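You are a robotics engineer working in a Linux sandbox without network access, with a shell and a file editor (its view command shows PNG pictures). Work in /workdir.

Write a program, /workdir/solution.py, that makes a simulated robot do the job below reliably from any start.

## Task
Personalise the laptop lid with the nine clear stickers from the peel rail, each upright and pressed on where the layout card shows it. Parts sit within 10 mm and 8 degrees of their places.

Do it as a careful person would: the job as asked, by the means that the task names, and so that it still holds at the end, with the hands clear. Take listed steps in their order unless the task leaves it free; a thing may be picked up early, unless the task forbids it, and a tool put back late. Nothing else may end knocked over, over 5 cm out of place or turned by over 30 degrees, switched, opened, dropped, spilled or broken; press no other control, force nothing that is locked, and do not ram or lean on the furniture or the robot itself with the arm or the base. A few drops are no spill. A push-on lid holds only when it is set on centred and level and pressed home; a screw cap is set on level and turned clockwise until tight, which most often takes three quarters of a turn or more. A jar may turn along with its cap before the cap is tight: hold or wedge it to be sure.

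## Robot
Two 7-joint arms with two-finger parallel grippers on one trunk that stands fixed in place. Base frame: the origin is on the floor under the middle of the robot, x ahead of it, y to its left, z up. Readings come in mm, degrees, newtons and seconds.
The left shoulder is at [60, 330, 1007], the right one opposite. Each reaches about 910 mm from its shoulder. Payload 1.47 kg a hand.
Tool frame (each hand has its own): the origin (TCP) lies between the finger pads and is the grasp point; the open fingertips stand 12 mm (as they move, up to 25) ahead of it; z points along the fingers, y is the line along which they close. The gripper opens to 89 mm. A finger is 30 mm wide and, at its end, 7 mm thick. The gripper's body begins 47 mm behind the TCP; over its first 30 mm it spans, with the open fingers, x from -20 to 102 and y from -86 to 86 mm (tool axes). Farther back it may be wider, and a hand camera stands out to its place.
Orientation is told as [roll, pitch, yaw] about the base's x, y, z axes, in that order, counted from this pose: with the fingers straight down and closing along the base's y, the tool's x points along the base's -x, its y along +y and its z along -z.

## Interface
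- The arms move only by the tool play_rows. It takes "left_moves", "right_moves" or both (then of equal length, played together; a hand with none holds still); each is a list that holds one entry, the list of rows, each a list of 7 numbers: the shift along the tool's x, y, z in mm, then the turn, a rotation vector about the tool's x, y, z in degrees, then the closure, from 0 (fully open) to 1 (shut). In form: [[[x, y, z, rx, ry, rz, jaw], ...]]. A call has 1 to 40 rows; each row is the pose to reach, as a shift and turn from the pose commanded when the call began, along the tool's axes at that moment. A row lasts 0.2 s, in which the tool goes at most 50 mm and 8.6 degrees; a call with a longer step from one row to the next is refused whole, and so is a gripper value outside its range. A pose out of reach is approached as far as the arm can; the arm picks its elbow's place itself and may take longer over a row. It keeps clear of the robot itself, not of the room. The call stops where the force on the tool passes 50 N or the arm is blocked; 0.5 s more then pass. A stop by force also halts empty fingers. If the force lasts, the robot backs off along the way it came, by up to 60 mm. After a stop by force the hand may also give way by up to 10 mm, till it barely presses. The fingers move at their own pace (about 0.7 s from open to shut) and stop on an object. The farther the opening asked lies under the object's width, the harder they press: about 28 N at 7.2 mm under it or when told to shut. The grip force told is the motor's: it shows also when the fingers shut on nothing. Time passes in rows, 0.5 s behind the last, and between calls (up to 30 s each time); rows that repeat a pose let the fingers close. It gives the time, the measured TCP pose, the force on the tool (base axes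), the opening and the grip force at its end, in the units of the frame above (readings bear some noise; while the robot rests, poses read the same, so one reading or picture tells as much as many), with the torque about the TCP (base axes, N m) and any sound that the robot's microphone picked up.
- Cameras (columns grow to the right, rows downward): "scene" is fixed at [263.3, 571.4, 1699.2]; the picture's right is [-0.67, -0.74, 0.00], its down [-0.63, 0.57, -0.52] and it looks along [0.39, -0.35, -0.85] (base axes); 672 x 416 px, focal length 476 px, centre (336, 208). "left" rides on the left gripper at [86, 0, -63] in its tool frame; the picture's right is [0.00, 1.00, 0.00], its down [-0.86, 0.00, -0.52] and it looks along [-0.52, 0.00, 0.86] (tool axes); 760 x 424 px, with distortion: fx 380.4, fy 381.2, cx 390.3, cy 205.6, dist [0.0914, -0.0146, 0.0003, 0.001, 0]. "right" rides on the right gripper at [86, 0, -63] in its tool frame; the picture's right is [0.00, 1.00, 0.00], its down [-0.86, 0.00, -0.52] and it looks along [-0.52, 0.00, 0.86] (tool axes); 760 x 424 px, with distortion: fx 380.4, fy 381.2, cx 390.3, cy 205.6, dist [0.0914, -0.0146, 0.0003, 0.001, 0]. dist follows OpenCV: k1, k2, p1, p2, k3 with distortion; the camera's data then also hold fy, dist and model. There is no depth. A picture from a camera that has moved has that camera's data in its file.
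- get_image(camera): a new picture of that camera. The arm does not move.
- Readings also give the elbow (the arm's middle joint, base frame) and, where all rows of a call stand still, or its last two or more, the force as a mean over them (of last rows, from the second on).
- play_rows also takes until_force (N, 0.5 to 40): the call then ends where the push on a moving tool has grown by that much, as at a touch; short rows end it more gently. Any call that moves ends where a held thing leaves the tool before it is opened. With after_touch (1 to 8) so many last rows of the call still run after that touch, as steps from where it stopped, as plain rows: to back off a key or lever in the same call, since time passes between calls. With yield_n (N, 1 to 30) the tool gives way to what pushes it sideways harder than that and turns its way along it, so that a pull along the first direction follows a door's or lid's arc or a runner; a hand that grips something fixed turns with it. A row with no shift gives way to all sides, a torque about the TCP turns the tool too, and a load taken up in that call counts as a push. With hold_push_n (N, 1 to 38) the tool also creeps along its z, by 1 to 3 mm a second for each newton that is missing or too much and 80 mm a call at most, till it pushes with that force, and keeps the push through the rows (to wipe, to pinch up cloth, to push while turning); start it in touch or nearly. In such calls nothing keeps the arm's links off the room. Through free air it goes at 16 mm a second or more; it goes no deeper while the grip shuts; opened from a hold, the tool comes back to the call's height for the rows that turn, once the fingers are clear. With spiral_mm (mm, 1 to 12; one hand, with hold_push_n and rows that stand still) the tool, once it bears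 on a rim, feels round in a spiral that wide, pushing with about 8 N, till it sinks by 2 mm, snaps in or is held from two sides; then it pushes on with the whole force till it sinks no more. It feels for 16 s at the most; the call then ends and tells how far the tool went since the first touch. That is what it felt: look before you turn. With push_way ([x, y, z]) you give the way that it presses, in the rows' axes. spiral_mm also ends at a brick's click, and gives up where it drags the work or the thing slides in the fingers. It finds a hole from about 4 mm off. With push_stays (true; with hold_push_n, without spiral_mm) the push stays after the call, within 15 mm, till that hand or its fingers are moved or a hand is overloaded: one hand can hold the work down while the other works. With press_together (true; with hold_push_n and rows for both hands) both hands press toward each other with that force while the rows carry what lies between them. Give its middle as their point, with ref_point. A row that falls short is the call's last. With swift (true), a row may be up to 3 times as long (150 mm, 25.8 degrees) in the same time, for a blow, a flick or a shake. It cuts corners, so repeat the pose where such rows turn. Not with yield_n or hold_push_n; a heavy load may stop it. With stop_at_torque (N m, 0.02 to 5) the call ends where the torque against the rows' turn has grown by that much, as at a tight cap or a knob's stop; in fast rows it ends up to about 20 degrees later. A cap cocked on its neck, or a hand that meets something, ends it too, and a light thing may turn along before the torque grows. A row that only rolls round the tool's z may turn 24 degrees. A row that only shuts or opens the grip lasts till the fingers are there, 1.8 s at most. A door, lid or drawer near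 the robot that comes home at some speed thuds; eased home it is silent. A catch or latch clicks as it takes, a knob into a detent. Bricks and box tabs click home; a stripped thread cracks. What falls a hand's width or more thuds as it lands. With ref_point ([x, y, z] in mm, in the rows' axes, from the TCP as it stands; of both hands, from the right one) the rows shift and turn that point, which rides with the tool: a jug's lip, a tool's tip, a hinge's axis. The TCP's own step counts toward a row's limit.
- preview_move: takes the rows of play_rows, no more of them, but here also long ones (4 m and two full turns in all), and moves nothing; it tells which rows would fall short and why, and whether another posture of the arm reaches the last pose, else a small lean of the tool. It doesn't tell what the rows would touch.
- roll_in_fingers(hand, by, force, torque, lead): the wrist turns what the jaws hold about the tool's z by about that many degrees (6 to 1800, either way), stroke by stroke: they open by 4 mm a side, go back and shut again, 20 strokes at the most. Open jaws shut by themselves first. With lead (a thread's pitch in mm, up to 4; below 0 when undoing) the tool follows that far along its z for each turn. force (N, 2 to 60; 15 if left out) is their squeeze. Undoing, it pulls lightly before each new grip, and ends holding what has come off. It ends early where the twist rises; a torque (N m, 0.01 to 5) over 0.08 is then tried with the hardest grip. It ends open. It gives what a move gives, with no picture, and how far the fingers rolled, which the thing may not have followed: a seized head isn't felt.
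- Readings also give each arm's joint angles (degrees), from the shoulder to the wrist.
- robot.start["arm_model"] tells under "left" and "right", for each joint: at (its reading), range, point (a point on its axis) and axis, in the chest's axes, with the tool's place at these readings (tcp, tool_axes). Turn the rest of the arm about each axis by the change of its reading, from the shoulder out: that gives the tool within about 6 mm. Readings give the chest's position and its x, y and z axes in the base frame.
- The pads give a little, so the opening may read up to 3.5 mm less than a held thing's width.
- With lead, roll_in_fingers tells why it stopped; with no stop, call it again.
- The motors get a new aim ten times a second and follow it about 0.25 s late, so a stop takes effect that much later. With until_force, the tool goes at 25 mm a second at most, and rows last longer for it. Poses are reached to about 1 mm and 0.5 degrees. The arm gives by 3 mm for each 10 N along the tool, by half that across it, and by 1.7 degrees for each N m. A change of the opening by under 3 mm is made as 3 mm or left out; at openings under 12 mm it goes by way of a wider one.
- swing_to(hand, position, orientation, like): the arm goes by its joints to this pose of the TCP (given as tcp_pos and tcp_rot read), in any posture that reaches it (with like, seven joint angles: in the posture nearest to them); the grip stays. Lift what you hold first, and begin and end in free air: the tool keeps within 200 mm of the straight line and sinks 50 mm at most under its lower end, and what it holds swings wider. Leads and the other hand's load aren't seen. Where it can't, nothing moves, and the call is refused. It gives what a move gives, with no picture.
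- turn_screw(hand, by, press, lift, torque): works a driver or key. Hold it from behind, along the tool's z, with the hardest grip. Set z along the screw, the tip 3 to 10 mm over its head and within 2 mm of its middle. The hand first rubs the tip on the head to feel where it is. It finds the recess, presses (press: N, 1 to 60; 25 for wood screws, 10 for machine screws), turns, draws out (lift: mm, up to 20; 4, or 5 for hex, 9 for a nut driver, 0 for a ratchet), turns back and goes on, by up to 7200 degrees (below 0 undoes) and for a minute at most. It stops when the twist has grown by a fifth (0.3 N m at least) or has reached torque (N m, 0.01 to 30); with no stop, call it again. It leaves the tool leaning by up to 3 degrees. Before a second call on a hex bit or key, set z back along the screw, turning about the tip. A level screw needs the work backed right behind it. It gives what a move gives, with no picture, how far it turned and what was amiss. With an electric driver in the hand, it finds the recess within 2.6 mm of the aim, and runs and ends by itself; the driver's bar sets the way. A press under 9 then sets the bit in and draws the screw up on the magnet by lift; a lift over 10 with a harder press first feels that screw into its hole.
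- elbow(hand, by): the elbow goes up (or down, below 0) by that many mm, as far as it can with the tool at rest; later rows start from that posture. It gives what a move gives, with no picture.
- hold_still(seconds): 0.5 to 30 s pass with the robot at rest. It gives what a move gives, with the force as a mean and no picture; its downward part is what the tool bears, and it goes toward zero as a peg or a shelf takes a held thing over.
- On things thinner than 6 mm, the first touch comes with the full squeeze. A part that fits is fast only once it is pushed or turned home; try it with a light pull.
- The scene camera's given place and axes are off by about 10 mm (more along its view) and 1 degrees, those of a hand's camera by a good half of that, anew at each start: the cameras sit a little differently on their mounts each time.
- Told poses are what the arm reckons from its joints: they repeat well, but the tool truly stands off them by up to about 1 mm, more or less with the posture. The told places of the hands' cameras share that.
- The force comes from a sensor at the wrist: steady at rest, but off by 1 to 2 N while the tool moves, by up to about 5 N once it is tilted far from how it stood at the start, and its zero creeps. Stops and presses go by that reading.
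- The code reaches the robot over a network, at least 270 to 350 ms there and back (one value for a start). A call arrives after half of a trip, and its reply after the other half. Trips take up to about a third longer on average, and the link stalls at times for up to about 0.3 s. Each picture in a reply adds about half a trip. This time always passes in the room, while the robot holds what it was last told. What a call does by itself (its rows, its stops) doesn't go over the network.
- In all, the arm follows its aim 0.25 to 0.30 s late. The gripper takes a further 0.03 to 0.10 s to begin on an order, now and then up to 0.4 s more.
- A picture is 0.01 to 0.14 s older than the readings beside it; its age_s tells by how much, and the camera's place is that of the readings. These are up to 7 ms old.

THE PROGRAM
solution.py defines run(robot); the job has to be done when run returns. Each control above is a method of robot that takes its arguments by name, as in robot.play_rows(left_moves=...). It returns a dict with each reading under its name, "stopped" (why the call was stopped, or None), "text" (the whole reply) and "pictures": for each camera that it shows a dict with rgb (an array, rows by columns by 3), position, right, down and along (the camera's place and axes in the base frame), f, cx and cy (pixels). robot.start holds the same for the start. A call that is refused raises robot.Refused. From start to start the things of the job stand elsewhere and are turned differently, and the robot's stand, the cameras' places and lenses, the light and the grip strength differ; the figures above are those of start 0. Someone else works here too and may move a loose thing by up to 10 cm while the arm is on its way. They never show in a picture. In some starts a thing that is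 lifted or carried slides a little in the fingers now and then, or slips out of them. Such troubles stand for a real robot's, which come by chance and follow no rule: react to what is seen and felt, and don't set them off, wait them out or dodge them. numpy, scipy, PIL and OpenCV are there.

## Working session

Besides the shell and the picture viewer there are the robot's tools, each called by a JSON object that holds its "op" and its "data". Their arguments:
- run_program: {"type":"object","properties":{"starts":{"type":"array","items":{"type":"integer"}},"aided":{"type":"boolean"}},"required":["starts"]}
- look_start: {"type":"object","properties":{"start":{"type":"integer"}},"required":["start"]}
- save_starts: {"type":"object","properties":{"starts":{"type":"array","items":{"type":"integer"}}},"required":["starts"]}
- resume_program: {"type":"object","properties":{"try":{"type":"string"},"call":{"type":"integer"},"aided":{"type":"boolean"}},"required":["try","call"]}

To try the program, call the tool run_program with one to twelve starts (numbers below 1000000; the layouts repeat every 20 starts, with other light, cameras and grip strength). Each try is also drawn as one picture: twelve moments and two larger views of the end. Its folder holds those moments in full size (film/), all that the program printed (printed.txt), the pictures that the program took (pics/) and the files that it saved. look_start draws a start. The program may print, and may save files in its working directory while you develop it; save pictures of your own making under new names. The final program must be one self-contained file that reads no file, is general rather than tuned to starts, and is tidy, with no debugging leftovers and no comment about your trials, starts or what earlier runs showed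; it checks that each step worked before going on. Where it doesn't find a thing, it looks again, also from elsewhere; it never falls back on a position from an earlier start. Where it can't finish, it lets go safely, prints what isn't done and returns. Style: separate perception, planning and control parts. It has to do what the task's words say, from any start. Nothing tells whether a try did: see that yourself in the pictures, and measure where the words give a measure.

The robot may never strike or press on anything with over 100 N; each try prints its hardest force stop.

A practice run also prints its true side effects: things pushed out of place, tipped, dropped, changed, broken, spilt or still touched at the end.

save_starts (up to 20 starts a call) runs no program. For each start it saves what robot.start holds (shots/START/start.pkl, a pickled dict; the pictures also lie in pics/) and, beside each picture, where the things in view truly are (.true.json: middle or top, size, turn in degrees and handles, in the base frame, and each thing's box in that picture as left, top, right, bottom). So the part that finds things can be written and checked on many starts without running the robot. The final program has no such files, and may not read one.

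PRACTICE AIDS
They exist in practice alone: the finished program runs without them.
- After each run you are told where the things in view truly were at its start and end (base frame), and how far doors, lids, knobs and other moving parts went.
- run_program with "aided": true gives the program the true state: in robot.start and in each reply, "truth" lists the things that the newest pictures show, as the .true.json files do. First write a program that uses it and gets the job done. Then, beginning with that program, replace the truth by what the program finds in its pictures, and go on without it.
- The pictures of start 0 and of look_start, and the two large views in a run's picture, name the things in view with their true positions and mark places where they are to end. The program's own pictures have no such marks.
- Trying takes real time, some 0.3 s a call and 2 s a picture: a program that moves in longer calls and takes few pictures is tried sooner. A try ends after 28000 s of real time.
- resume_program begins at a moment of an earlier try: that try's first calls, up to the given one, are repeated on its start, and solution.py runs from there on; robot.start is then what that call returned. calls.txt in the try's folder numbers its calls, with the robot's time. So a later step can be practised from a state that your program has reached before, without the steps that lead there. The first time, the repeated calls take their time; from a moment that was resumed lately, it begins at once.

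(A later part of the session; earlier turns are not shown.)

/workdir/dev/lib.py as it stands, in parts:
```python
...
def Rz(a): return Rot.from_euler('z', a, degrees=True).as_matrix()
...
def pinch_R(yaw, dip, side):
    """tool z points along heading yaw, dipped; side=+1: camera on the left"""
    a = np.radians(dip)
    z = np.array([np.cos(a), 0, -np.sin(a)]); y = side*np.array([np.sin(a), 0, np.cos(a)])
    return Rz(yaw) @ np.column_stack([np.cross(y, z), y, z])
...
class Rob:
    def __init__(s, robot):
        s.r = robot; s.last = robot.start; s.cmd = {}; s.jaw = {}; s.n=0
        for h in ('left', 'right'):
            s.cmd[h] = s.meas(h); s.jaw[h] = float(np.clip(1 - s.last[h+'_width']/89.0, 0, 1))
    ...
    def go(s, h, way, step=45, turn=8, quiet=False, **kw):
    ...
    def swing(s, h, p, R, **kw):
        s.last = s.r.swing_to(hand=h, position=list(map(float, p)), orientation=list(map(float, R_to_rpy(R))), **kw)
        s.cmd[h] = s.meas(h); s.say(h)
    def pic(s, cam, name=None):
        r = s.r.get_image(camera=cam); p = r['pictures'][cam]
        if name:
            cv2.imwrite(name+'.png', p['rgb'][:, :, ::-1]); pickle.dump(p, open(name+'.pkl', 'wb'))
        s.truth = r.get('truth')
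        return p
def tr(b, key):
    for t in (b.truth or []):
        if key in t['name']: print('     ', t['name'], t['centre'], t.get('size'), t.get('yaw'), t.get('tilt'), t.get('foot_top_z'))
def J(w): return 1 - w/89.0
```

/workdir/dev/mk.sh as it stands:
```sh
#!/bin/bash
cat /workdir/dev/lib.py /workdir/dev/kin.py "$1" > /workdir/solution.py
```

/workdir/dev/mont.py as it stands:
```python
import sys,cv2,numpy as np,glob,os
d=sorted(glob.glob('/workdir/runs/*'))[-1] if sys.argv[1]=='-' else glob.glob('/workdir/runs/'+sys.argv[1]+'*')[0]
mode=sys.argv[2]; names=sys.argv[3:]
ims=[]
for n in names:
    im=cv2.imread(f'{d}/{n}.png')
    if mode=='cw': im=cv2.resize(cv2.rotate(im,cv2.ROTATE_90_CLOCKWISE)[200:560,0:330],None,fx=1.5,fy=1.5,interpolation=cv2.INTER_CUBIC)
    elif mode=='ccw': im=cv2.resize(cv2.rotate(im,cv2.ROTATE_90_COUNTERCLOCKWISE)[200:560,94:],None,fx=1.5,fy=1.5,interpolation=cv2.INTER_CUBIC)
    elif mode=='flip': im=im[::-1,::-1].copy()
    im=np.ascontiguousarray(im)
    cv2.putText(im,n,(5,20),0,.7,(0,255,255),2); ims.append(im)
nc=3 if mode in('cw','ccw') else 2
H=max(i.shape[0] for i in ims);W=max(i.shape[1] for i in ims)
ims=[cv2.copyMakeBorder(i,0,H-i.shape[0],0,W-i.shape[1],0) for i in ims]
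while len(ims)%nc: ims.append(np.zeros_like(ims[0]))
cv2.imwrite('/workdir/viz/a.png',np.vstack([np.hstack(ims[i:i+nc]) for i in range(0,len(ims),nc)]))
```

View /workdir/viz/a.png

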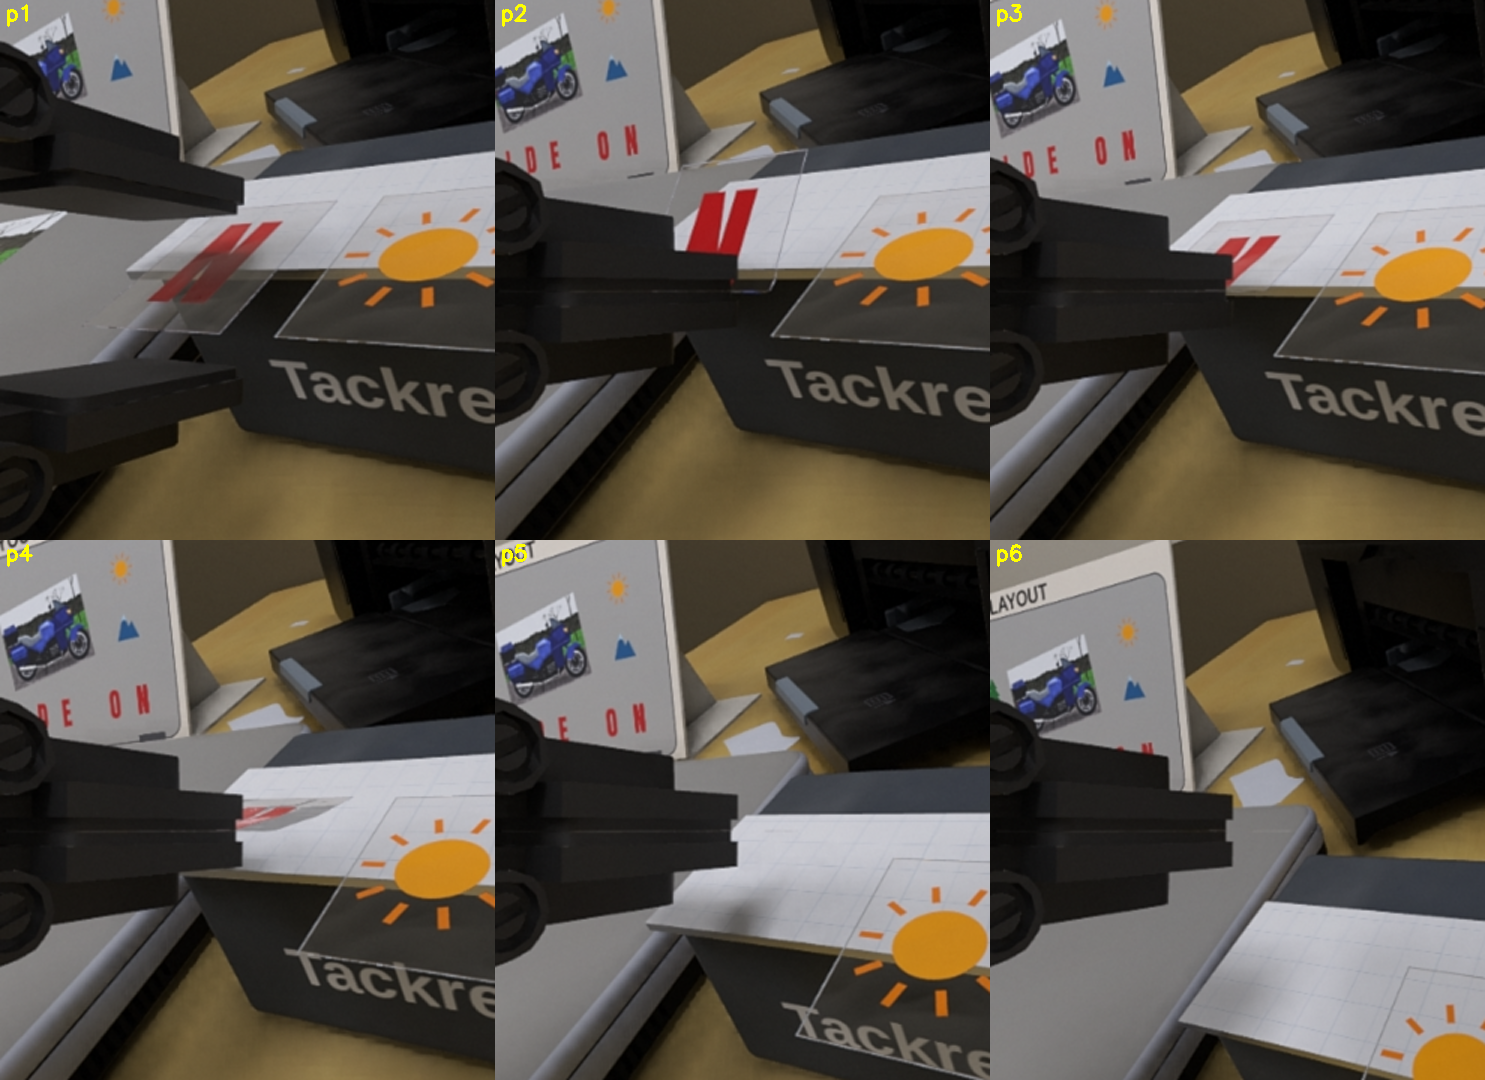

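```bash
cd /workdir/dev; cat > e3.py <<'EOF'
def run(robot):
    b = Rob(robot); b.jaw['left']=1
    yaw=0; dip=35; d=14
    v = Rz(yaw)[:,0]; c = np.array([570,225,778.0]); R = pinch_R(yaw, dip, -1); z = R[:,2]; up=np.array([0,0,1.])
    E = c + 26*v; L=52-d
    def T(h): return E - np.sqrt(L*L-h*h)*v + h*up - 24.2*z
    h0=L*np.sin(np.radians(dip))
    b.go('left', [(T(h0)+70*up,R),(T(h0)+10*up,R)], step=30); tr(b,'letter n')
    b.go('left', [(T(h0),R),(T(18),R)], step=3); b.pic('left','p1'); tr(b,'letter n')
    b.go('left', [(T(12),R)], step=2); b.pic('left','p2'); tr(b,'letter n')
    b.go('left', [(T(12),R,J(13))]); b.pic('left','p3'); tr(b,'letter n')
    b.go('left', [(T(12)-6*v,R)],step=2); b.pic('left','p4'); tr(b,'letter n')
    b.go('left', [(T(12)-14*v,R)],step=2); b.pic('left','p5'); tr(b,'letter n')
    b.go('left', [(T(12)-30*v,R)],step=4); b.pic('left','p6'); tr(b,'letter n')
EOF
./mk.sh e3.py
```

```text
(no output)
```

{"op": "resume_program", "data": {"try": "runs/004_start0", "call": 14, "aided": true}}

```text
start 0: the program crashed; ended at 23 s after 1 calls; force stops 0; side effects: cut n is still touched; picture: runs/005_start0/film.png
truly, at the start (base frame, mm): laptop middle [645.0, 335.0, 753.0], turned 90.0 degrees; clear letter n sticker middle [603.0, 90.0, 810.0], turned -93.0 degrees; clear sun sticker middle [600.0, 41.0, 810.0], turned -93.0 degrees; clear letter d sticker middle [597.0, -9.0, 810.0], turned -93.0 degrees; clear letter r sticker middle [594.0, -59.0, 810.0], turned -93.0 degrees; clear fir sticker middle [591.0, -109.0, 810.0], turned -93.0 degrees; clear letter e sticker middle [588.0, -159.0, 810.0], turned -93.0 degrees; clear letter o sticker middle [585.0, -209.0, 810.0], turned -93.0 degrees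; clear mountain sticker middle [582.0, -259.0, 810.0], turned -93.0 degrees; clear letter i sticker middle [579.0, -309.0, 810.0], turned -93.0 degrees; sticker peel rail middle [628.0, -111.0, 775.0], turned -93.0 degrees
truly, at the end (base frame, mm): laptop middle [645.0, 335.0, 753.0], turned 90.0 degrees; clear letter n sticker middle [574.0, 226.0, 801.0], turned -90.0 degrees; clear sun sticker middle [600.0, 41.0, 810.0], turned -93.0 degrees; clear letter d sticker middle [597.0, -9.0, 810.0], turned -93.0 degrees; clear letter r sticker middle [594.0, -59.0, 810.0], turned -93.0 degrees; clear fir sticker middle [591.0, -109.0, 810.0], turned -93.0 degrees; clear letter e sticker middle [588.0, -159.0, 810.0], turned -93.0 degrees; clear letter o sticker middle [585.0, -209.0, 810.0], turned -93.0 degrees; clear mountain sticker middle [582.0, -259.0, 810.0], turned -93.0 degrees; clear letter i sticker middle [579.0, -309.0, 810.0], turned -93.0 degrees; laptop lid middle [646.0, 335.0, 772.0], turned to -0.0 degrees (shut 0.0, open 100.0); motorbike sticker middle [666.0, 357.0, 778.0], turned -81.0 degrees; backing paper scrap middle [861.0, 257.0, 740.0], its own corners [[813.0, 249.0, 740.0], [833.0, 227.0, 740.0], [866.0, 221.0, 740.0], [877.0, 299.0, 740.0]], 100% lying open; sticker peel rail middle [628.0, -111.0, 775.0], turned -93.0 degrees; printer power button middle [826.0, 36.0, 913.0], slid to -0.0 (shut 0.0, open 2.0); printer paper flap middle [890.0, 176.0, 763.0], turned to 90.0 degrees (shut 0.0, open 90.0)
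truly, parts that move: laptop lid turns from 0 (shut) to 100 (open) degrees: -0 at the start, -0 to -0 on the way, -0 at the end; printer power button slides from 0 (shut) to 2 (open) mm: -0 at the start, -0 to -0 on the way, -0 at the end; printer copy button slides from 0 (shut) to 2 (open) mm: -0 at the start, -0 to -0 on the way, -0 at the end; printer scan button slides from 0 (shut) to 2 (open) mm: -0 at the start, -0 to -0 on the way, -0 at the end; printer paper flap turns from 0 (shut) to 90 (open) degrees: 90 at the start, 90 to 90 on the way, 90 at the end
left t 22.9 pos [544.4, 225.3, 824.1] rot [-55.2, -0.1, 89.9] F [-0.4, 0.9, 1.7] w 0.3 g 23.2 q [8.2, 28.3, 16.6, 151.6, 27.8, -57.5, -99.2] stop None 
Traceback (most recent call last):
  File "solution.py", line 97, in run
    b.go('left', [(T(h0)+70*up,R),(T(h0)+10*up,R)], step=30); tr(b,'letter n')
                                                              ~~^^^^^^^^^^^^^^
  File "solution.py", line 61, in tr
    for t in (b.truth or []):
              ^^^^^^^
AttributeError: 'Rob' object has no attribute 'truth'
```

```bash
cd /workdir/dev; python3 mont.py - cw p1 p2 p3 p4 p5 p6
```

```text
[ WARN:0@0.010] global loadsave.cpp:275 findDecoder imread_('/workdir/runs/005_start0/p1.png'): can't open/read file: check file path/integrity
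Traceback (most recent call last):
  File "/workdir/dev/mont.py", line 7, in <module>
    if mode=='cw': im=cv2.resize(cv2.rotate(im,cv2.ROTATE_90_CLOCKWISE)[200:560,0:330],None,fx=1.5,fy=1.5,interpolation=cv2.INTER_CUBIC)
                                 ~~~~~~~~~~~~~~~~~~~~~~~~~~~~~~~~~~~~~~^^^^^^^^^^^^^^^
TypeError: 'NoneType' object is not subscriptable
```

View /workdir/viz/a.png

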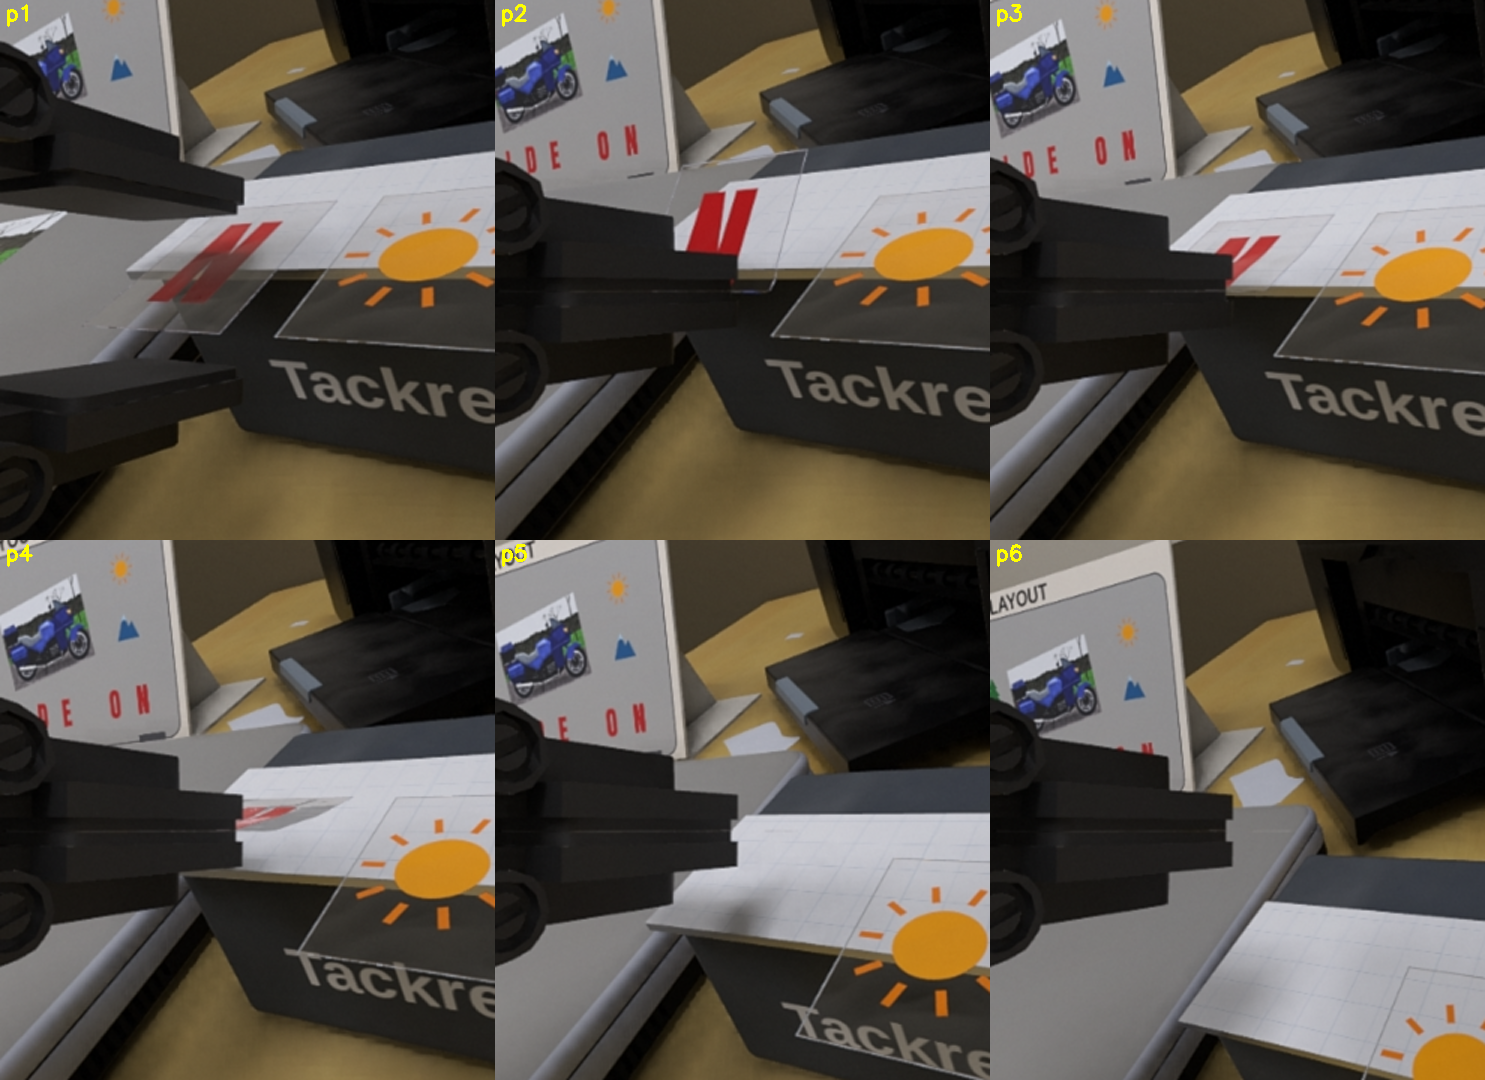

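```bash
cd /workdir/dev; sed -i 's/s.jaw = {}; s.n=0/s.jaw = {}; s.n=0; s.truth=None/' lib.py; ./mk.sh e3.py
```

```text
(no output)
```

{"op": "resume_program", "data": {"try": "runs/004_start0", "call": 14, "aided": true}}

```text
start 0: the program ran to its end; ended at 36 s after 13 calls; force stops 0; side effects: cut n is still touched; picture: runs/006_start0/film.png
truly, at the start (base frame, mm): laptop middle [645.0, 335.0, 753.0], turned 90.0 degrees; clear letter n sticker middle [603.0, 90.0, 810.0], turned -93.0 degrees; clear sun sticker middle [600.0, 41.0, 810.0], turned -93.0 degrees; clear letter d sticker middle [597.0, -9.0, 810.0], turned -93.0 degrees; clear letter r sticker middle [594.0, -59.0, 810.0], turned -93.0 degrees; clear fir sticker middle [591.0, -109.0, 810.0], turned -93.0 degrees; clear letter e sticker middle [588.0, -159.0, 810.0], turned -93.0 degrees; clear letter o sticker middle [585.0, -209.0, 810.0], turned -93.0 degrees; clear mountain sticker middle [582.0, -259.0, 810.0], turned -93.0 degrees; clear letter i sticker middle [579.0, -309.0, 810.0], turned -93.0 degrees; sticker peel rail middle [628.0, -111.0, 775.0], turned -93.0 degrees
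truly, at the end (base frame, mm): laptop middle [645.0, 335.0, 753.0], turned 90.0 degrees; clear letter n sticker middle [541.0, 226.0, 784.0], turned -90.0 degrees; clear sun sticker middle [600.0, 41.0, 810.0], turned -93.0 degrees; clear letter d sticker middle [597.0, -9.0, 810.0], turned -93.0 degrees; clear letter r sticker middle [594.0, -59.0, 810.0], turned -93.0 degrees; clear fir sticker middle [591.0, -109.0, 810.0], turned -93.0 degrees; clear letter e sticker middle [588.0, -159.0, 810.0], turned -93.0 degrees; clear letter o sticker middle [585.0, -209.0, 810.0], turned -93.0 degrees; clear mountain sticker middle [582.0, -259.0, 810.0], turned -93.0 degrees; clear letter i sticker middle [579.0, -309.0, 810.0], turned -93.0 degrees; laptop lid middle [646.0, 335.0, 772.0], turned to -0.0 degrees (shut 0.0, open 100.0); motorbike sticker middle [666.0, 357.0, 778.0], turned -81.0 degrees; sticker peel rail middle [628.0, -111.0, 775.0], turned -93.0 degrees; backing paper scrap middle [861.0, 257.0, 740.0], its own corners [[813.0, 249.0, 740.0], [833.0, 227.0, 740.0], [866.0, 221.0, 740.0], [877.0, 299.0, 740.0]], 100% lying open; printer power button middle [826.0, 36.0, 913.0], slid to -0.0 (shut 0.0, open 2.0); printer paper flap middle [890.0, 176.0, 763.0], turned to 90.0 degrees (shut 0.0, open 90.0)
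truly, parts that move: printer power button slides from 0 (shut) to 2 (open) mm: -0 at the start, -0 to -0 on the way, -0 at the end; printer copy button slides from 0 (shut) to 2 (open) mm: -0 at the start, -0 to -0 on the way, -0 at the end; laptop lid turns from 0 (shut) to 100 (open) degrees: -0 at the start, -0 to -0 on the way, -0 at the end; printer scan button slides from 0 (shut) to 2 (open) mm: -0 at the start, -0 to -0 on the way, -0 at the end; printer paper flap turns from 0 (shut) to 90 (open) degrees: 90 at the start, 90 to 90 on the way, 90 at the end; printer tray extension slides from 0 (shut) to 82 (open) mm: 0 at the start, 0 to 0 on the way, 0 at the end
left t 22.9 pos [544.6, 225.5, 823.4] rot [-55.1, -0.2, 90.2] F [-0.5, 0.9, 1.8] w 0.3 g 23.6 q [8.8, 28.4, 16.3, 151.3, 28.4, -57.4, -99.2] stop None 
left t 25.0 pos [542.2, 225.4, 809.5] rot [-55.0, -0.2, 90.2] F [-0.7, 0.9, 1.9] w 0.3 g 23.6 q [9.0, 31.6, 15.8, 150.7, 27.3, -59.8, -98.3] stop None 
      clear letter n sticker [574.0, 226.0, 790.0] [38.0, 52.0, 0.0] -90.0 28 [777.0, 803.0]
left t 27.1 pos [539.3, 225.2, 803.8] rot [-55.0, -0.2, 90.2] F [-0.5, 0.9, 2.1] w 0.3 g 23.4 q [9.2, 32.9, 15.7, 150.8, 27.1, -61.1, -97.9] stop None 
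      clear letter n sticker [572.0, 226.0, 787.0] [38.0, 52.0, 0.0] -90.0 20 [777.0, 797.0]
left t 28.9 pos [539.3, 225.2, 804.1] rot [-55.0, -0.2, 90.2] F [-0.8, 1.1, 3.0] w 12.8 g 0.1 q [9.2, 32.8, 15.7, 150.8, 27.1, -61.0, -97.9] stop None 
      clear letter n sticker [570.0, 226.0, 785.0] [38.0, 52.0, 0.0] -90.0 16 [777.0, 792.0]
left t 30.9 pos [533.8, 225.4, 803.9] rot [-55.1, -0.2, 90.2] F [0.3, 1.3, 4.0] w 12.5 g 0.0 q [9.4, 32.8, 15.8, 151.7, 27.2, -61.9, -97.5] stop None 
      clear letter n sticker [565.0, 226.0, 785.0] [38.0, 52.0, 0.0] -90.0 16 [777.0, 792.0]
left t 33.0 pos [525.4, 225.5, 803.2] rot [-55.0, -0.2, 90.2] F [-0.7, 0.7, 1.8] w 12.8 g 0.0 q [9.6, 32.6, 16.0, 153.1, 27.3, -62.9, -96.9] stop None 
      clear letter n sticker [557.0, 226.0, 784.0] [38.0, 52.0, 0.0] -90.0 15 [777.0, 791.0]
left t 35.2 pos [509.5, 225.7, 803.9] rot [-55.0, -0.2, 90.2] F [-0.6, 0.9, 1.8] w 12.8 g 0.1 q [10.2, 32.1, 16.5, 155.8, 27.9, -65.0, -95.7] stop None 
      clear letter n sticker [541.0, 226.0, 784.0] [38.0, 52.0, 0.0] -90.0 15 [777.0, 791.0]
```

```bash
cd /workdir/dev; python3 mont.py - cw p1 p2 p3 p4 p5 p6
```

```text
(no output)
```

View /workdir/viz/a.png

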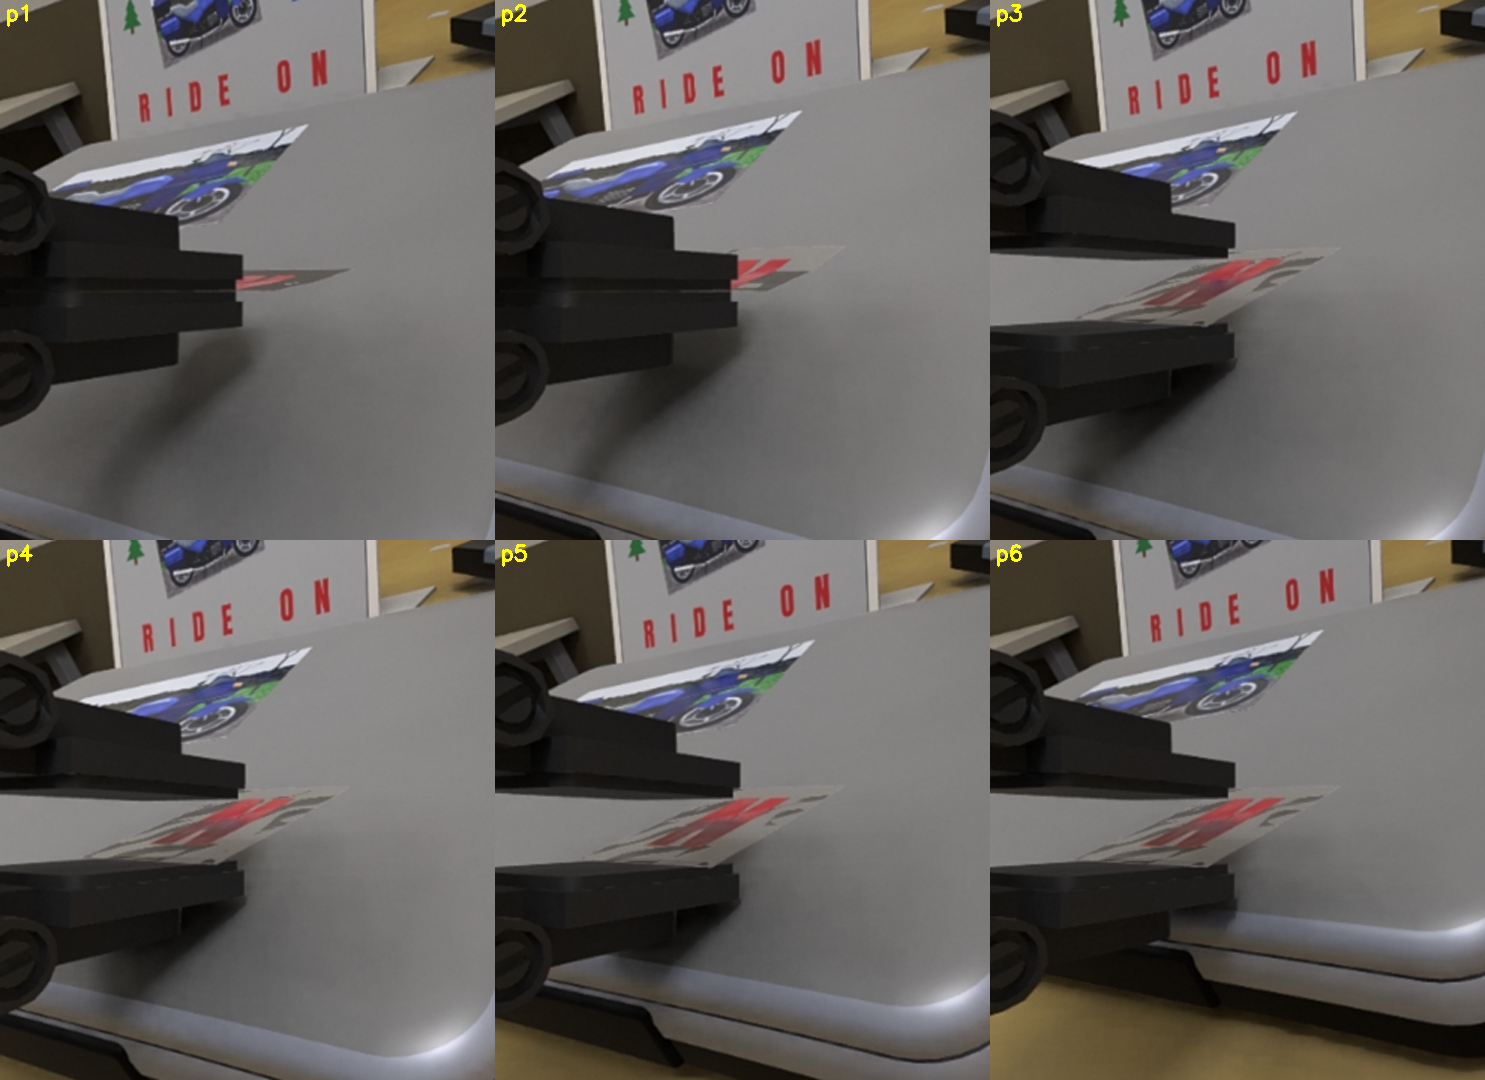

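```bash
cd /workdir/dev; cat > e4.py <<'EOF'
def run(robot):
    b = Rob(robot); up=np.array([0,0,1.]); v=np.array([1.,0,0])
    p,R=b.cmd['left']
    b.go('left', [(p+20*v,R)],step=4); b.pic('left','p1'); tr(b,'letter n')
    b.go('left', [(p+20*v+8*up,R)],step=2); b.pic('left','p2'); tr(b,'letter n')
    b.go('left', [(p+20*v+25*up,R,J(30))],step=2); b.pic('left','p3'); tr(b,'letter n')
    b.go('left', [(p+20*v+45*up,R)],step=4); b.pic('left','p4'); tr(b,'letter n')
    b.go('left', [(p+40*v+60*up,pinch_R(0,70,-1))],step=4,turn=4); b.pic('left','p5'); tr(b,'letter n')
    b.go('left', [(p+40*v+60*up,pinch_R(0,95,-1))],step=4,turn=4); b.pic('left','p6'); tr(b,'letter n')
EOF
./mk.sh e4.py
```

```text
(no output)
```

{"op": "resume_program", "data": {"try": "runs/006_start0", "call": 27, "aided": true}}

```text
start 0: the program ran to its end; ended at 52 s after 12 calls; force stops 0; side effects: cut n is still touched; picture: runs/007_start0/film.png
truly, at the start (base frame, mm): laptop middle [645.0, 335.0, 753.0], turned 90.0 degrees; clear letter n sticker middle [603.0, 90.0, 810.0], turned -93.0 degrees; clear sun sticker middle [600.0, 41.0, 810.0], turned -93.0 degrees; clear letter d sticker middle [597.0, -9.0, 810.0], turned -93.0 degrees; clear letter r sticker middle [594.0, -59.0, 810.0], turned -93.0 degrees; clear fir sticker middle [591.0, -109.0, 810.0], turned -93.0 degrees; clear letter e sticker middle [588.0, -159.0, 810.0], turned -93.0 degrees; clear letter o sticker middle [585.0, -209.0, 810.0], turned -93.0 degrees; clear mountain sticker middle [582.0, -259.0, 810.0], turned -93.0 degrees; clear letter i sticker middle [579.0, -309.0, 810.0], turned -93.0 degrees; sticker peel rail middle [628.0, -111.0, 775.0], turned -93.0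 degrees
truly, at the end (base frame, mm): laptop middle [645.0, 335.0, 753.0], turned 90.0 degrees; clear letter n sticker middle [533.0, 224.0, 827.0], turned -90.0 degrees; clear sun sticker middle [600.0, 41.0, 810.0], turned -93.0 degrees; clear letter d sticker middle [597.0, -9.0, 810.0], turned -93.0 degrees; clear letter r sticker middle [594.0, -59.0, 810.0], turned -93.0 degrees; clear fir sticker middle [591.0, -109.0, 810.0], turned -93.0 degrees; clear letter e sticker middle [588.0, -159.0, 810.0], turned -93.0 degrees; clear letter o sticker middle [585.0, -209.0, 810.0], turned -93.0 degrees; clear mountain sticker middle [582.0, -259.0, 810.0], turned -93.0 degrees; clear letter i sticker middle [579.0, -309.0, 810.0], turned -93.0 degrees; laptop lid middle [646.0, 335.0, 772.0], turned to -0.0 degrees (shut 0.0, open 100.0); motorbike sticker middle [666.0, 357.0, 778.0], turned -81.0 degrees; backing paper scrap middle [861.0, 257.0, 740.0], its own corners [[813.0, 249.0, 740.0], [833.0, 227.0, 740.0], [866.0, 221.0, 740.0], [877.0, 299.0, 740.0]], 100% lying open; printer power button middle [826.0, 36.0, 913.0], slid to -0.0 (shut 0.0, open 2.0); sticker peel rail middle [628.0, -111.0, 775.0], turned -93.0 degrees; printer paper flap middle [890.0, 176.0, 763.0], turned to 90.0 degrees (shut 0.0, open 90.0)
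truly, parts that move: printer power button slides from 0 (shut) to 2 (open) mm: -0 at the start, -0 to -0 on the way, -0 at the end; printer copy button slides from 0 (shut) to 2 (open) mm: -0 at the start, -0 to -0 on the way, -0 at the end; laptop lid turns from 0 (shut) to 100 (open) degrees: -0 at the start, -0 to -0 on the way, -0 at the end; printer scan button slides from 0 (shut) to 2 (open) mm: -0 at the start, -0 to -0 on the way, -0 at the end; printer paper flap turns from 0 (shut) to 90 (open) degrees: 90 at the start, 90 to 90 on the way, 90 at the end; printer tray extension slides from 0 (shut) to 82 (open) mm: 0 at the start, 0 to 0 on the way, 0 at the end
left t 37.6 pos [529.3, 225.5, 803.3] rot [-55.0, -0.2, 90.2] F [-0.6, 0.9, 1.9] w 12.8 g 0.1 q [9.9, 32.5, 15.4, 152.5, 27.2, -62.2, -96.9] stop None 
      clear letter n sticker [561.0, 226.0, 784.0] [38.0, 52.0, 0.0] -90.0 15 [777.0, 791.0]
left t 39.7 pos [529.6, 225.6, 811.7] rot [-55.0, -0.2, 90.2] F [-0.5, 1.0, 1.8] w 12.8 g 0.1 q [10.0, 30.5, 15.7, 153.2, 27.8, -60.9, -97.2] stop None 
      clear letter n sticker [559.0, 226.0, 788.0] [38.0, 52.0, 0.0] -90.0 25 [777.0, 799.0]
left t 42.9 pos [529.5, 225.4, 828.8] rot [-55.0, -0.2, 90.2] F [-0.4, 1.0, 1.7] w 30.1 g 0.1 q [10.2, 26.1, 16.1, 154.4, 29.3, -57.8, -97.9] stop None 
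      clear letter n sticker [552.0, 225.0, 795.0] [38.0, 52.0, 0.0] -91.0 36 [779.0, 810.0]
left t 45.2 pos [529.7, 225.6, 848.5] rot [-55.0, -0.2, 90.2] F [-0.7, 0.9, 1.8] w 30.1 g 0.1 q [10.5, 21.0, 16.4, 155.5, 31.0, -54.1, -99.0] stop None 
      clear letter n sticker [552.0, 225.0, 814.0] [38.0, 52.0, 0.0] -91.0 35 [799.0, 830.0]
left t 49.0 pos [550.3, 225.5, 863.6] rot [-19.8, 0.1, 90.0] F [-0.1, 0.4, 0.8] w 30.1 g 0.0 q [92.5, 27.1, -78.1, 134.1, 47.2, 27.5, -109.9] stop None 
      clear letter n sticker [549.0, 225.0, 823.0] [38.0, 52.0, 0.0] -91.0 70 [797.0, 848.0]
left t 51.8 pos [549.8, 225.2, 864.0] rot [5.2, 0.2, 89.9] F [0.1, -0.2, 0.0] w 30.1 g 0.1 q [69.6, 35.0, -67.1, 110.9, 36.4, 65.0, -103.7] stop None 
      clear letter n sticker [534.0, 224.0, 827.0] [38.0, 52.0, 0.0] -90.0 88 [800.0, 854.0]
```

```bash
cd /workdir/dev; cat ../runs/006*/calls.txt | tail -4; python3 mont.py - cw p1 p2 p3 p4 p5 p6
```

```text
24 33.0 s play_rows
25 33.3 s get_image
26 35.2 s play_rows
27 35.5 s get_image
```

View /workdir/viz/a.png

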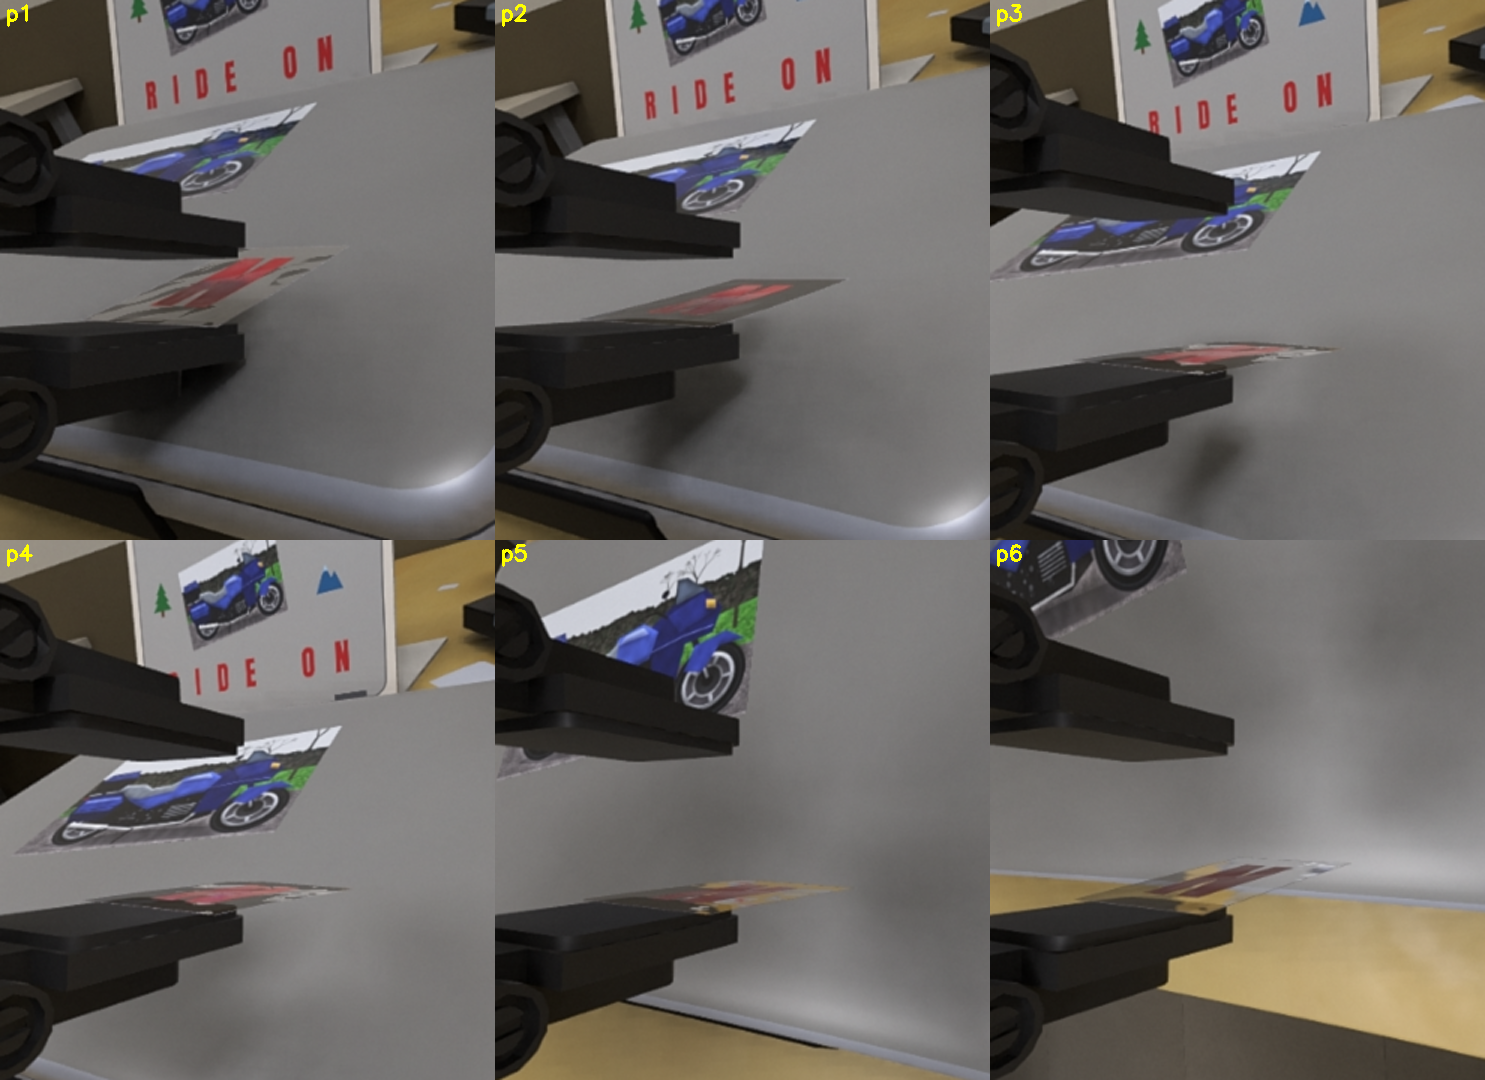

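```bash
cd /workdir/dev; cat > e5.py <<'EOF'
up=np.array([0,0,1.])
def pick(b,h,c,yaw,dip,d,side,key,first=False):
    v = Rz(yaw)[:,0]; R = pinch_R(yaw, dip, side); z = R[:,2]; a=np.radians(dip)
    hz = (17.3-d)*np.sin(a)
    P = c + (17.3-26)*v - (17.3-d)*z; T = P - 24.2*z
    if first:
        b.go(h, [(None,None,J(30))]); b.swing(h, T-60*z+40*up, R, like=[30,36,16,131,54,-53,-110])
    else:
        b.go(h, [(b.cmd[h][0]+50*up,None),(T-40*z+30*up,R,J(30))],quiet=True)
    b.go(h, [(T-30*z,R),(T,R),(T,R)], step=15,quiet=True)
    b.go(h, [(T,R,1)],quiet=True)
    b.go(h, [(T+15*up+3*v,R),(T+40*up+10*v,R)],step=5)
def place(b,h,c,yaw,dip,d,hmin,side,key,tag):
    v = Rz(yaw)[:,0]; R = pinch_R(yaw, dip, side); z = R[:,2]; a=np.radians(dip); L=52-d
    E = c+26*v
    def T(hh): return E - np.sqrt(L*L-hh*hh)*v + hh*up - 24.2*z
    h0=L*np.sin(a)
    b.go(h, [(T(h0)+50*up,R),(T(h0)+3*up,R)], step=35,quiet=True)
    b.go(h, [(T(x),R) for x in np.linspace(h0,hmin,8)]+[(None,None)]*2); b.pic(h,tag+'1'); tr(b,key)
    h1=13*np.cos(a)+2
    b.go(h, [(T(h1),R),(None,None),(T(h1),R,J(13))],step=2); b.pic(h,tag+'2'); tr(b,key)
    b.go(h, [(T(h1)-22*v,R)],step=3); b.pic(h,tag+'3'); tr(b,key)
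def run(robot):
    b = Rob(robot); h='left'; yaw=-3.4; u=-Rz(yaw)[:,1]; c0=np.array([603,90.5,810.0])
    for i,(key,d,dip,hmin,y) in enumerate([('letter n',10,45,6,225),('sun',8,35,7,275),('letter d',12,60,5.5,325)]):
        pick(b,h,c0+50*i*u,yaw,30,d,-1,key,i==0)
        place(b,h,np.array([565,y,777.5]),0,dip,d,hmin,-1,key,'abc'[i])
EOF
./mk.sh e5.py
```

```text
(no output)
```

{"op": "run_program", "data": {"starts": [0], "aided": true}}

```text
start 0: the program ran to its end; ended at 66 s after 34 calls; force stops 0; side effects: cut d is still touched; picture: runs/008_start0/film.png
truly, at the start (base frame, mm): laptop middle [645.0, 335.0, 753.0], turned 90.0 degrees; clear letter n sticker middle [603.0, 90.0, 810.0], turned -93.0 degrees; clear sun sticker middle [600.0, 41.0, 810.0], turned -93.0 degrees; clear letter d sticker middle [597.0, -9.0, 810.0], turned -93.0 degrees; clear letter r sticker middle [594.0, -59.0, 810.0], turned -93.0 degrees; clear fir sticker middle [591.0, -109.0, 810.0], turned -93.0 degrees; clear letter e sticker middle [588.0, -159.0, 810.0], turned -93.0 degrees; clear letter o sticker middle [585.0, -209.0, 810.0], turned -93.0 degrees; clear mountain sticker middle [582.0, -259.0, 810.0], turned -93.0 degrees; clear letter i sticker middle [579.0, -309.0, 810.0], turned -93.0 degrees; sticker peel rail middle [628.0, -111.0, 775.0], turned -93.0 degrees
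truly, at the end (base frame, mm): laptop middle [645.0, 335.0, 753.0], turned 90.0 degrees; clear letter n sticker middle [563.0, 225.0, 778.0], turned -90.0 degrees; clear sun sticker middle [561.0, 274.0, 778.0], turned -90.0 degrees; clear letter d sticker middle [543.0, 325.0, 785.0], turned -89.0 degrees; clear letter r sticker middle [594.0, -59.0, 810.0], turned -93.0 degrees; clear fir sticker middle [591.0, -109.0, 810.0], turned -93.0 degrees; clear letter e sticker middle [588.0, -159.0, 810.0], turned -93.0 degrees; clear letter o sticker middle [585.0, -209.0, 810.0], turned -93.0 degrees; clear mountain sticker middle [582.0, -259.0, 810.0], turned -93.0 degrees; clear letter i sticker middle [579.0, -309.0, 810.0], turned -93.0 degrees; laptop lid middle [646.0, 335.0, 772.0], turned to -0.0 degrees (shut 0.0, open 100.0); motorbike sticker middle [665.0, 357.0, 778.0], turned -81.0 degrees; sticker peel rail middle [628.0, -111.0, 775.0], turned -93.0 degrees; backing paper scrap middle [861.0, 257.0, 740.0], its own corners [[813.0, 249.0, 740.0], [833.0, 227.0, 740.0], [866.0, 221.0, 740.0], [877.0, 299.0, 740.0]], 100% lying open; layout card middle [905.0, 442.0, 829.0], turned -89.0 degrees; printer tray extension middle [894.0, 194.0, 766.0], slid to 0.0 (shut 0.0, open 82.0)
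truly, parts that move: laptop lid turns from 0 (shut) to 100 (open) degrees: -0 at the start, -0 to -0 on the way, -0 at the end; printer power button slides from 0 (shut) to 2 (open) mm: -0 at the start, -0 to -0 on the way, -0 at the end; printer copy button slides from 0 (shut) to 2 (open) mm: -0 at the start, -0 to -0 on the way, -0 at the end; printer scan button slides from 0 (shut) to 2 (open) mm: -0 at the start, -0 to -0 on the way, -0 at the end; printer paper flap turns from 0 (shut) to 90 (open) degrees: 90 at the start, 90 to 90 on the way, 90 at the end; printer tray extension slides from 0 (shut) to 82 (open) mm: 0 at the start, 0 to 0 on the way, 0 at the end

left t 17.1 pos [532.0, 225.7, 801.3] rot [-45.2, -0.2, 90.2] F [-0.4, 0.7, 1.5] w 0.3 g 23.9 q [5.6, 24.7, 20.6, 151.0, 34.7, -44.4, -104.7] stop None 
      clear letter n sticker [566.0, 225.0, 784.0] [38.0, 52.0, 0.0] -90.0 4 [777.0, 791.0]
left t 19.7 pos [532.9, 225.7, 806.1] rot [-45.2, -0.2, 90.3] F [-0.5, 0.8, 1.4] w 12.8 g 0.1 q [5.8, 23.7, 20.5, 151.0, 35.5, -43.5, -105.2] stop None 
      clear letter n sticker [564.0, 225.0, 784.0] [38.0, 52.0, 0.0] -90.0 16 [777.0, 790.0]
left t 22.6 pos [511.5, 225.3, 805.9] rot [-45.2, -0.2, 90.3] F [-0.3, 0.8, 1.4] w 12.8 g 0.1 q [6.3, 22.2, 21.5, 154.9, 35.5, -45.6, -103.0] stop None 
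      clear letter n sticker [563.0, 225.0, 778.0] [38.0, 52.0, 0.0] -90.0 0 [777.0, 778.0]
left t 32.0 pos [572.6, 42.1, 866.3] rot [-60.1, -0.2, 86.7] F [-0.7, 0.8, 1.9] w 0.3 g 23.3 q [28.7, 36.6, 22.7, 123.8, 57.3, -56.4, -119.8] stop None 
left t 37.5 pos [527.9, 275.5, 798.8] rot [-55.2, -0.1, 90.3] F [-0.6, 1.4, 1.7] w 0.3 g 23.6 q [-0.9, 33.2, 15.0, 155.6, 16.1, -64.9, -97.0] stop None 
      clear sun sticker [565.0, 275.0, 784.0] [38.0, 52.0, 0.0] -90.0 9 [777.0, 790.0]
left t 40.1 pos [529.0, 275.4, 803.9] rot [-55.2, -0.2, 90.2] F [-0.5, 1.0, 1.7] w 12.8 g 0.0 q [-0.9, 31.9, 15.1, 155.8, 16.3, -63.8, -97.1] stop None 
      clear sun sticker [563.0, 275.0, 784.0] [38.0, 52.0, 0.0] -90.0 16 [777.0, 790.0]
left t 43.0 pos [506.9, 275.0, 804.4] rot [-55.2, -0.2, 90.2] F [-0.4, 0.8, 1.7] w 12.8 g 0.1 q [-0.2, 31.5, 15.4, 159.6, 16.8, -67.0, -96.0] stop None 
      clear sun sticker [561.0, 275.0, 778.0] [38.0, 52.0, 0.0] -90.0 1 [777.0, 778.0]
left t 52.8 pos [573.8, -7.6, 865.1] rot [-60.0, -0.1, 87.0] F [-0.7, 0.9, 2.0] w 0.3 g 23.6 q [33.0, 42.4, 24.6, 112.1, 64.6, -57.8, -127.8] stop None 
left t 59.7 pos [538.9, 325.4, 804.3] rot [-30.0, 0.0, 90.3] F [3.2, 0.5, -3.3] w 0.3 g 23.7 q [50.7, 18.7, -39.4, 136.8, 100.0, 3.7, -172.8] stop None 
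      clear letter d sticker [566.0, 325.0, 786.0] [38.0, 52.0, 0.0] -90.0 5 [777.0, 794.0]
left t 62.1 pos [539.5, 325.6, 807.1] rot [-30.0, 0.0, 90.3] F [-0.1, 0.7, 1.1] w 12.8 g 0.0 q [50.6, 18.1, -39.2, 137.1, 97.9, 3.3, -171.0] stop None 
      clear letter d sticker [565.0, 325.0, 785.0] [38.0, 52.0, 0.0] -89.0 17 [777.0, 793.0]
left t 65.1 pos [517.1, 325.3, 807.5] rot [-30.0, -0.1, 90.4] F [0.0, 0.6, 1.1] w 12.8 g 0.0 q [63.3, 17.7, -51.2, 140.7, 103.4, 5.2, -174.7] stop None 
      clear letter d sticker [543.0, 325.0, 785.0] [38.0, 52.0, 0.0] -89.0 17 [777.0, 793.0]
```

```bash
cd /workdir/dev; python3 mont.py - cw a1 a2 a3 b1 b2 b3 c1 c2 c3
```

```text
(no output)
```

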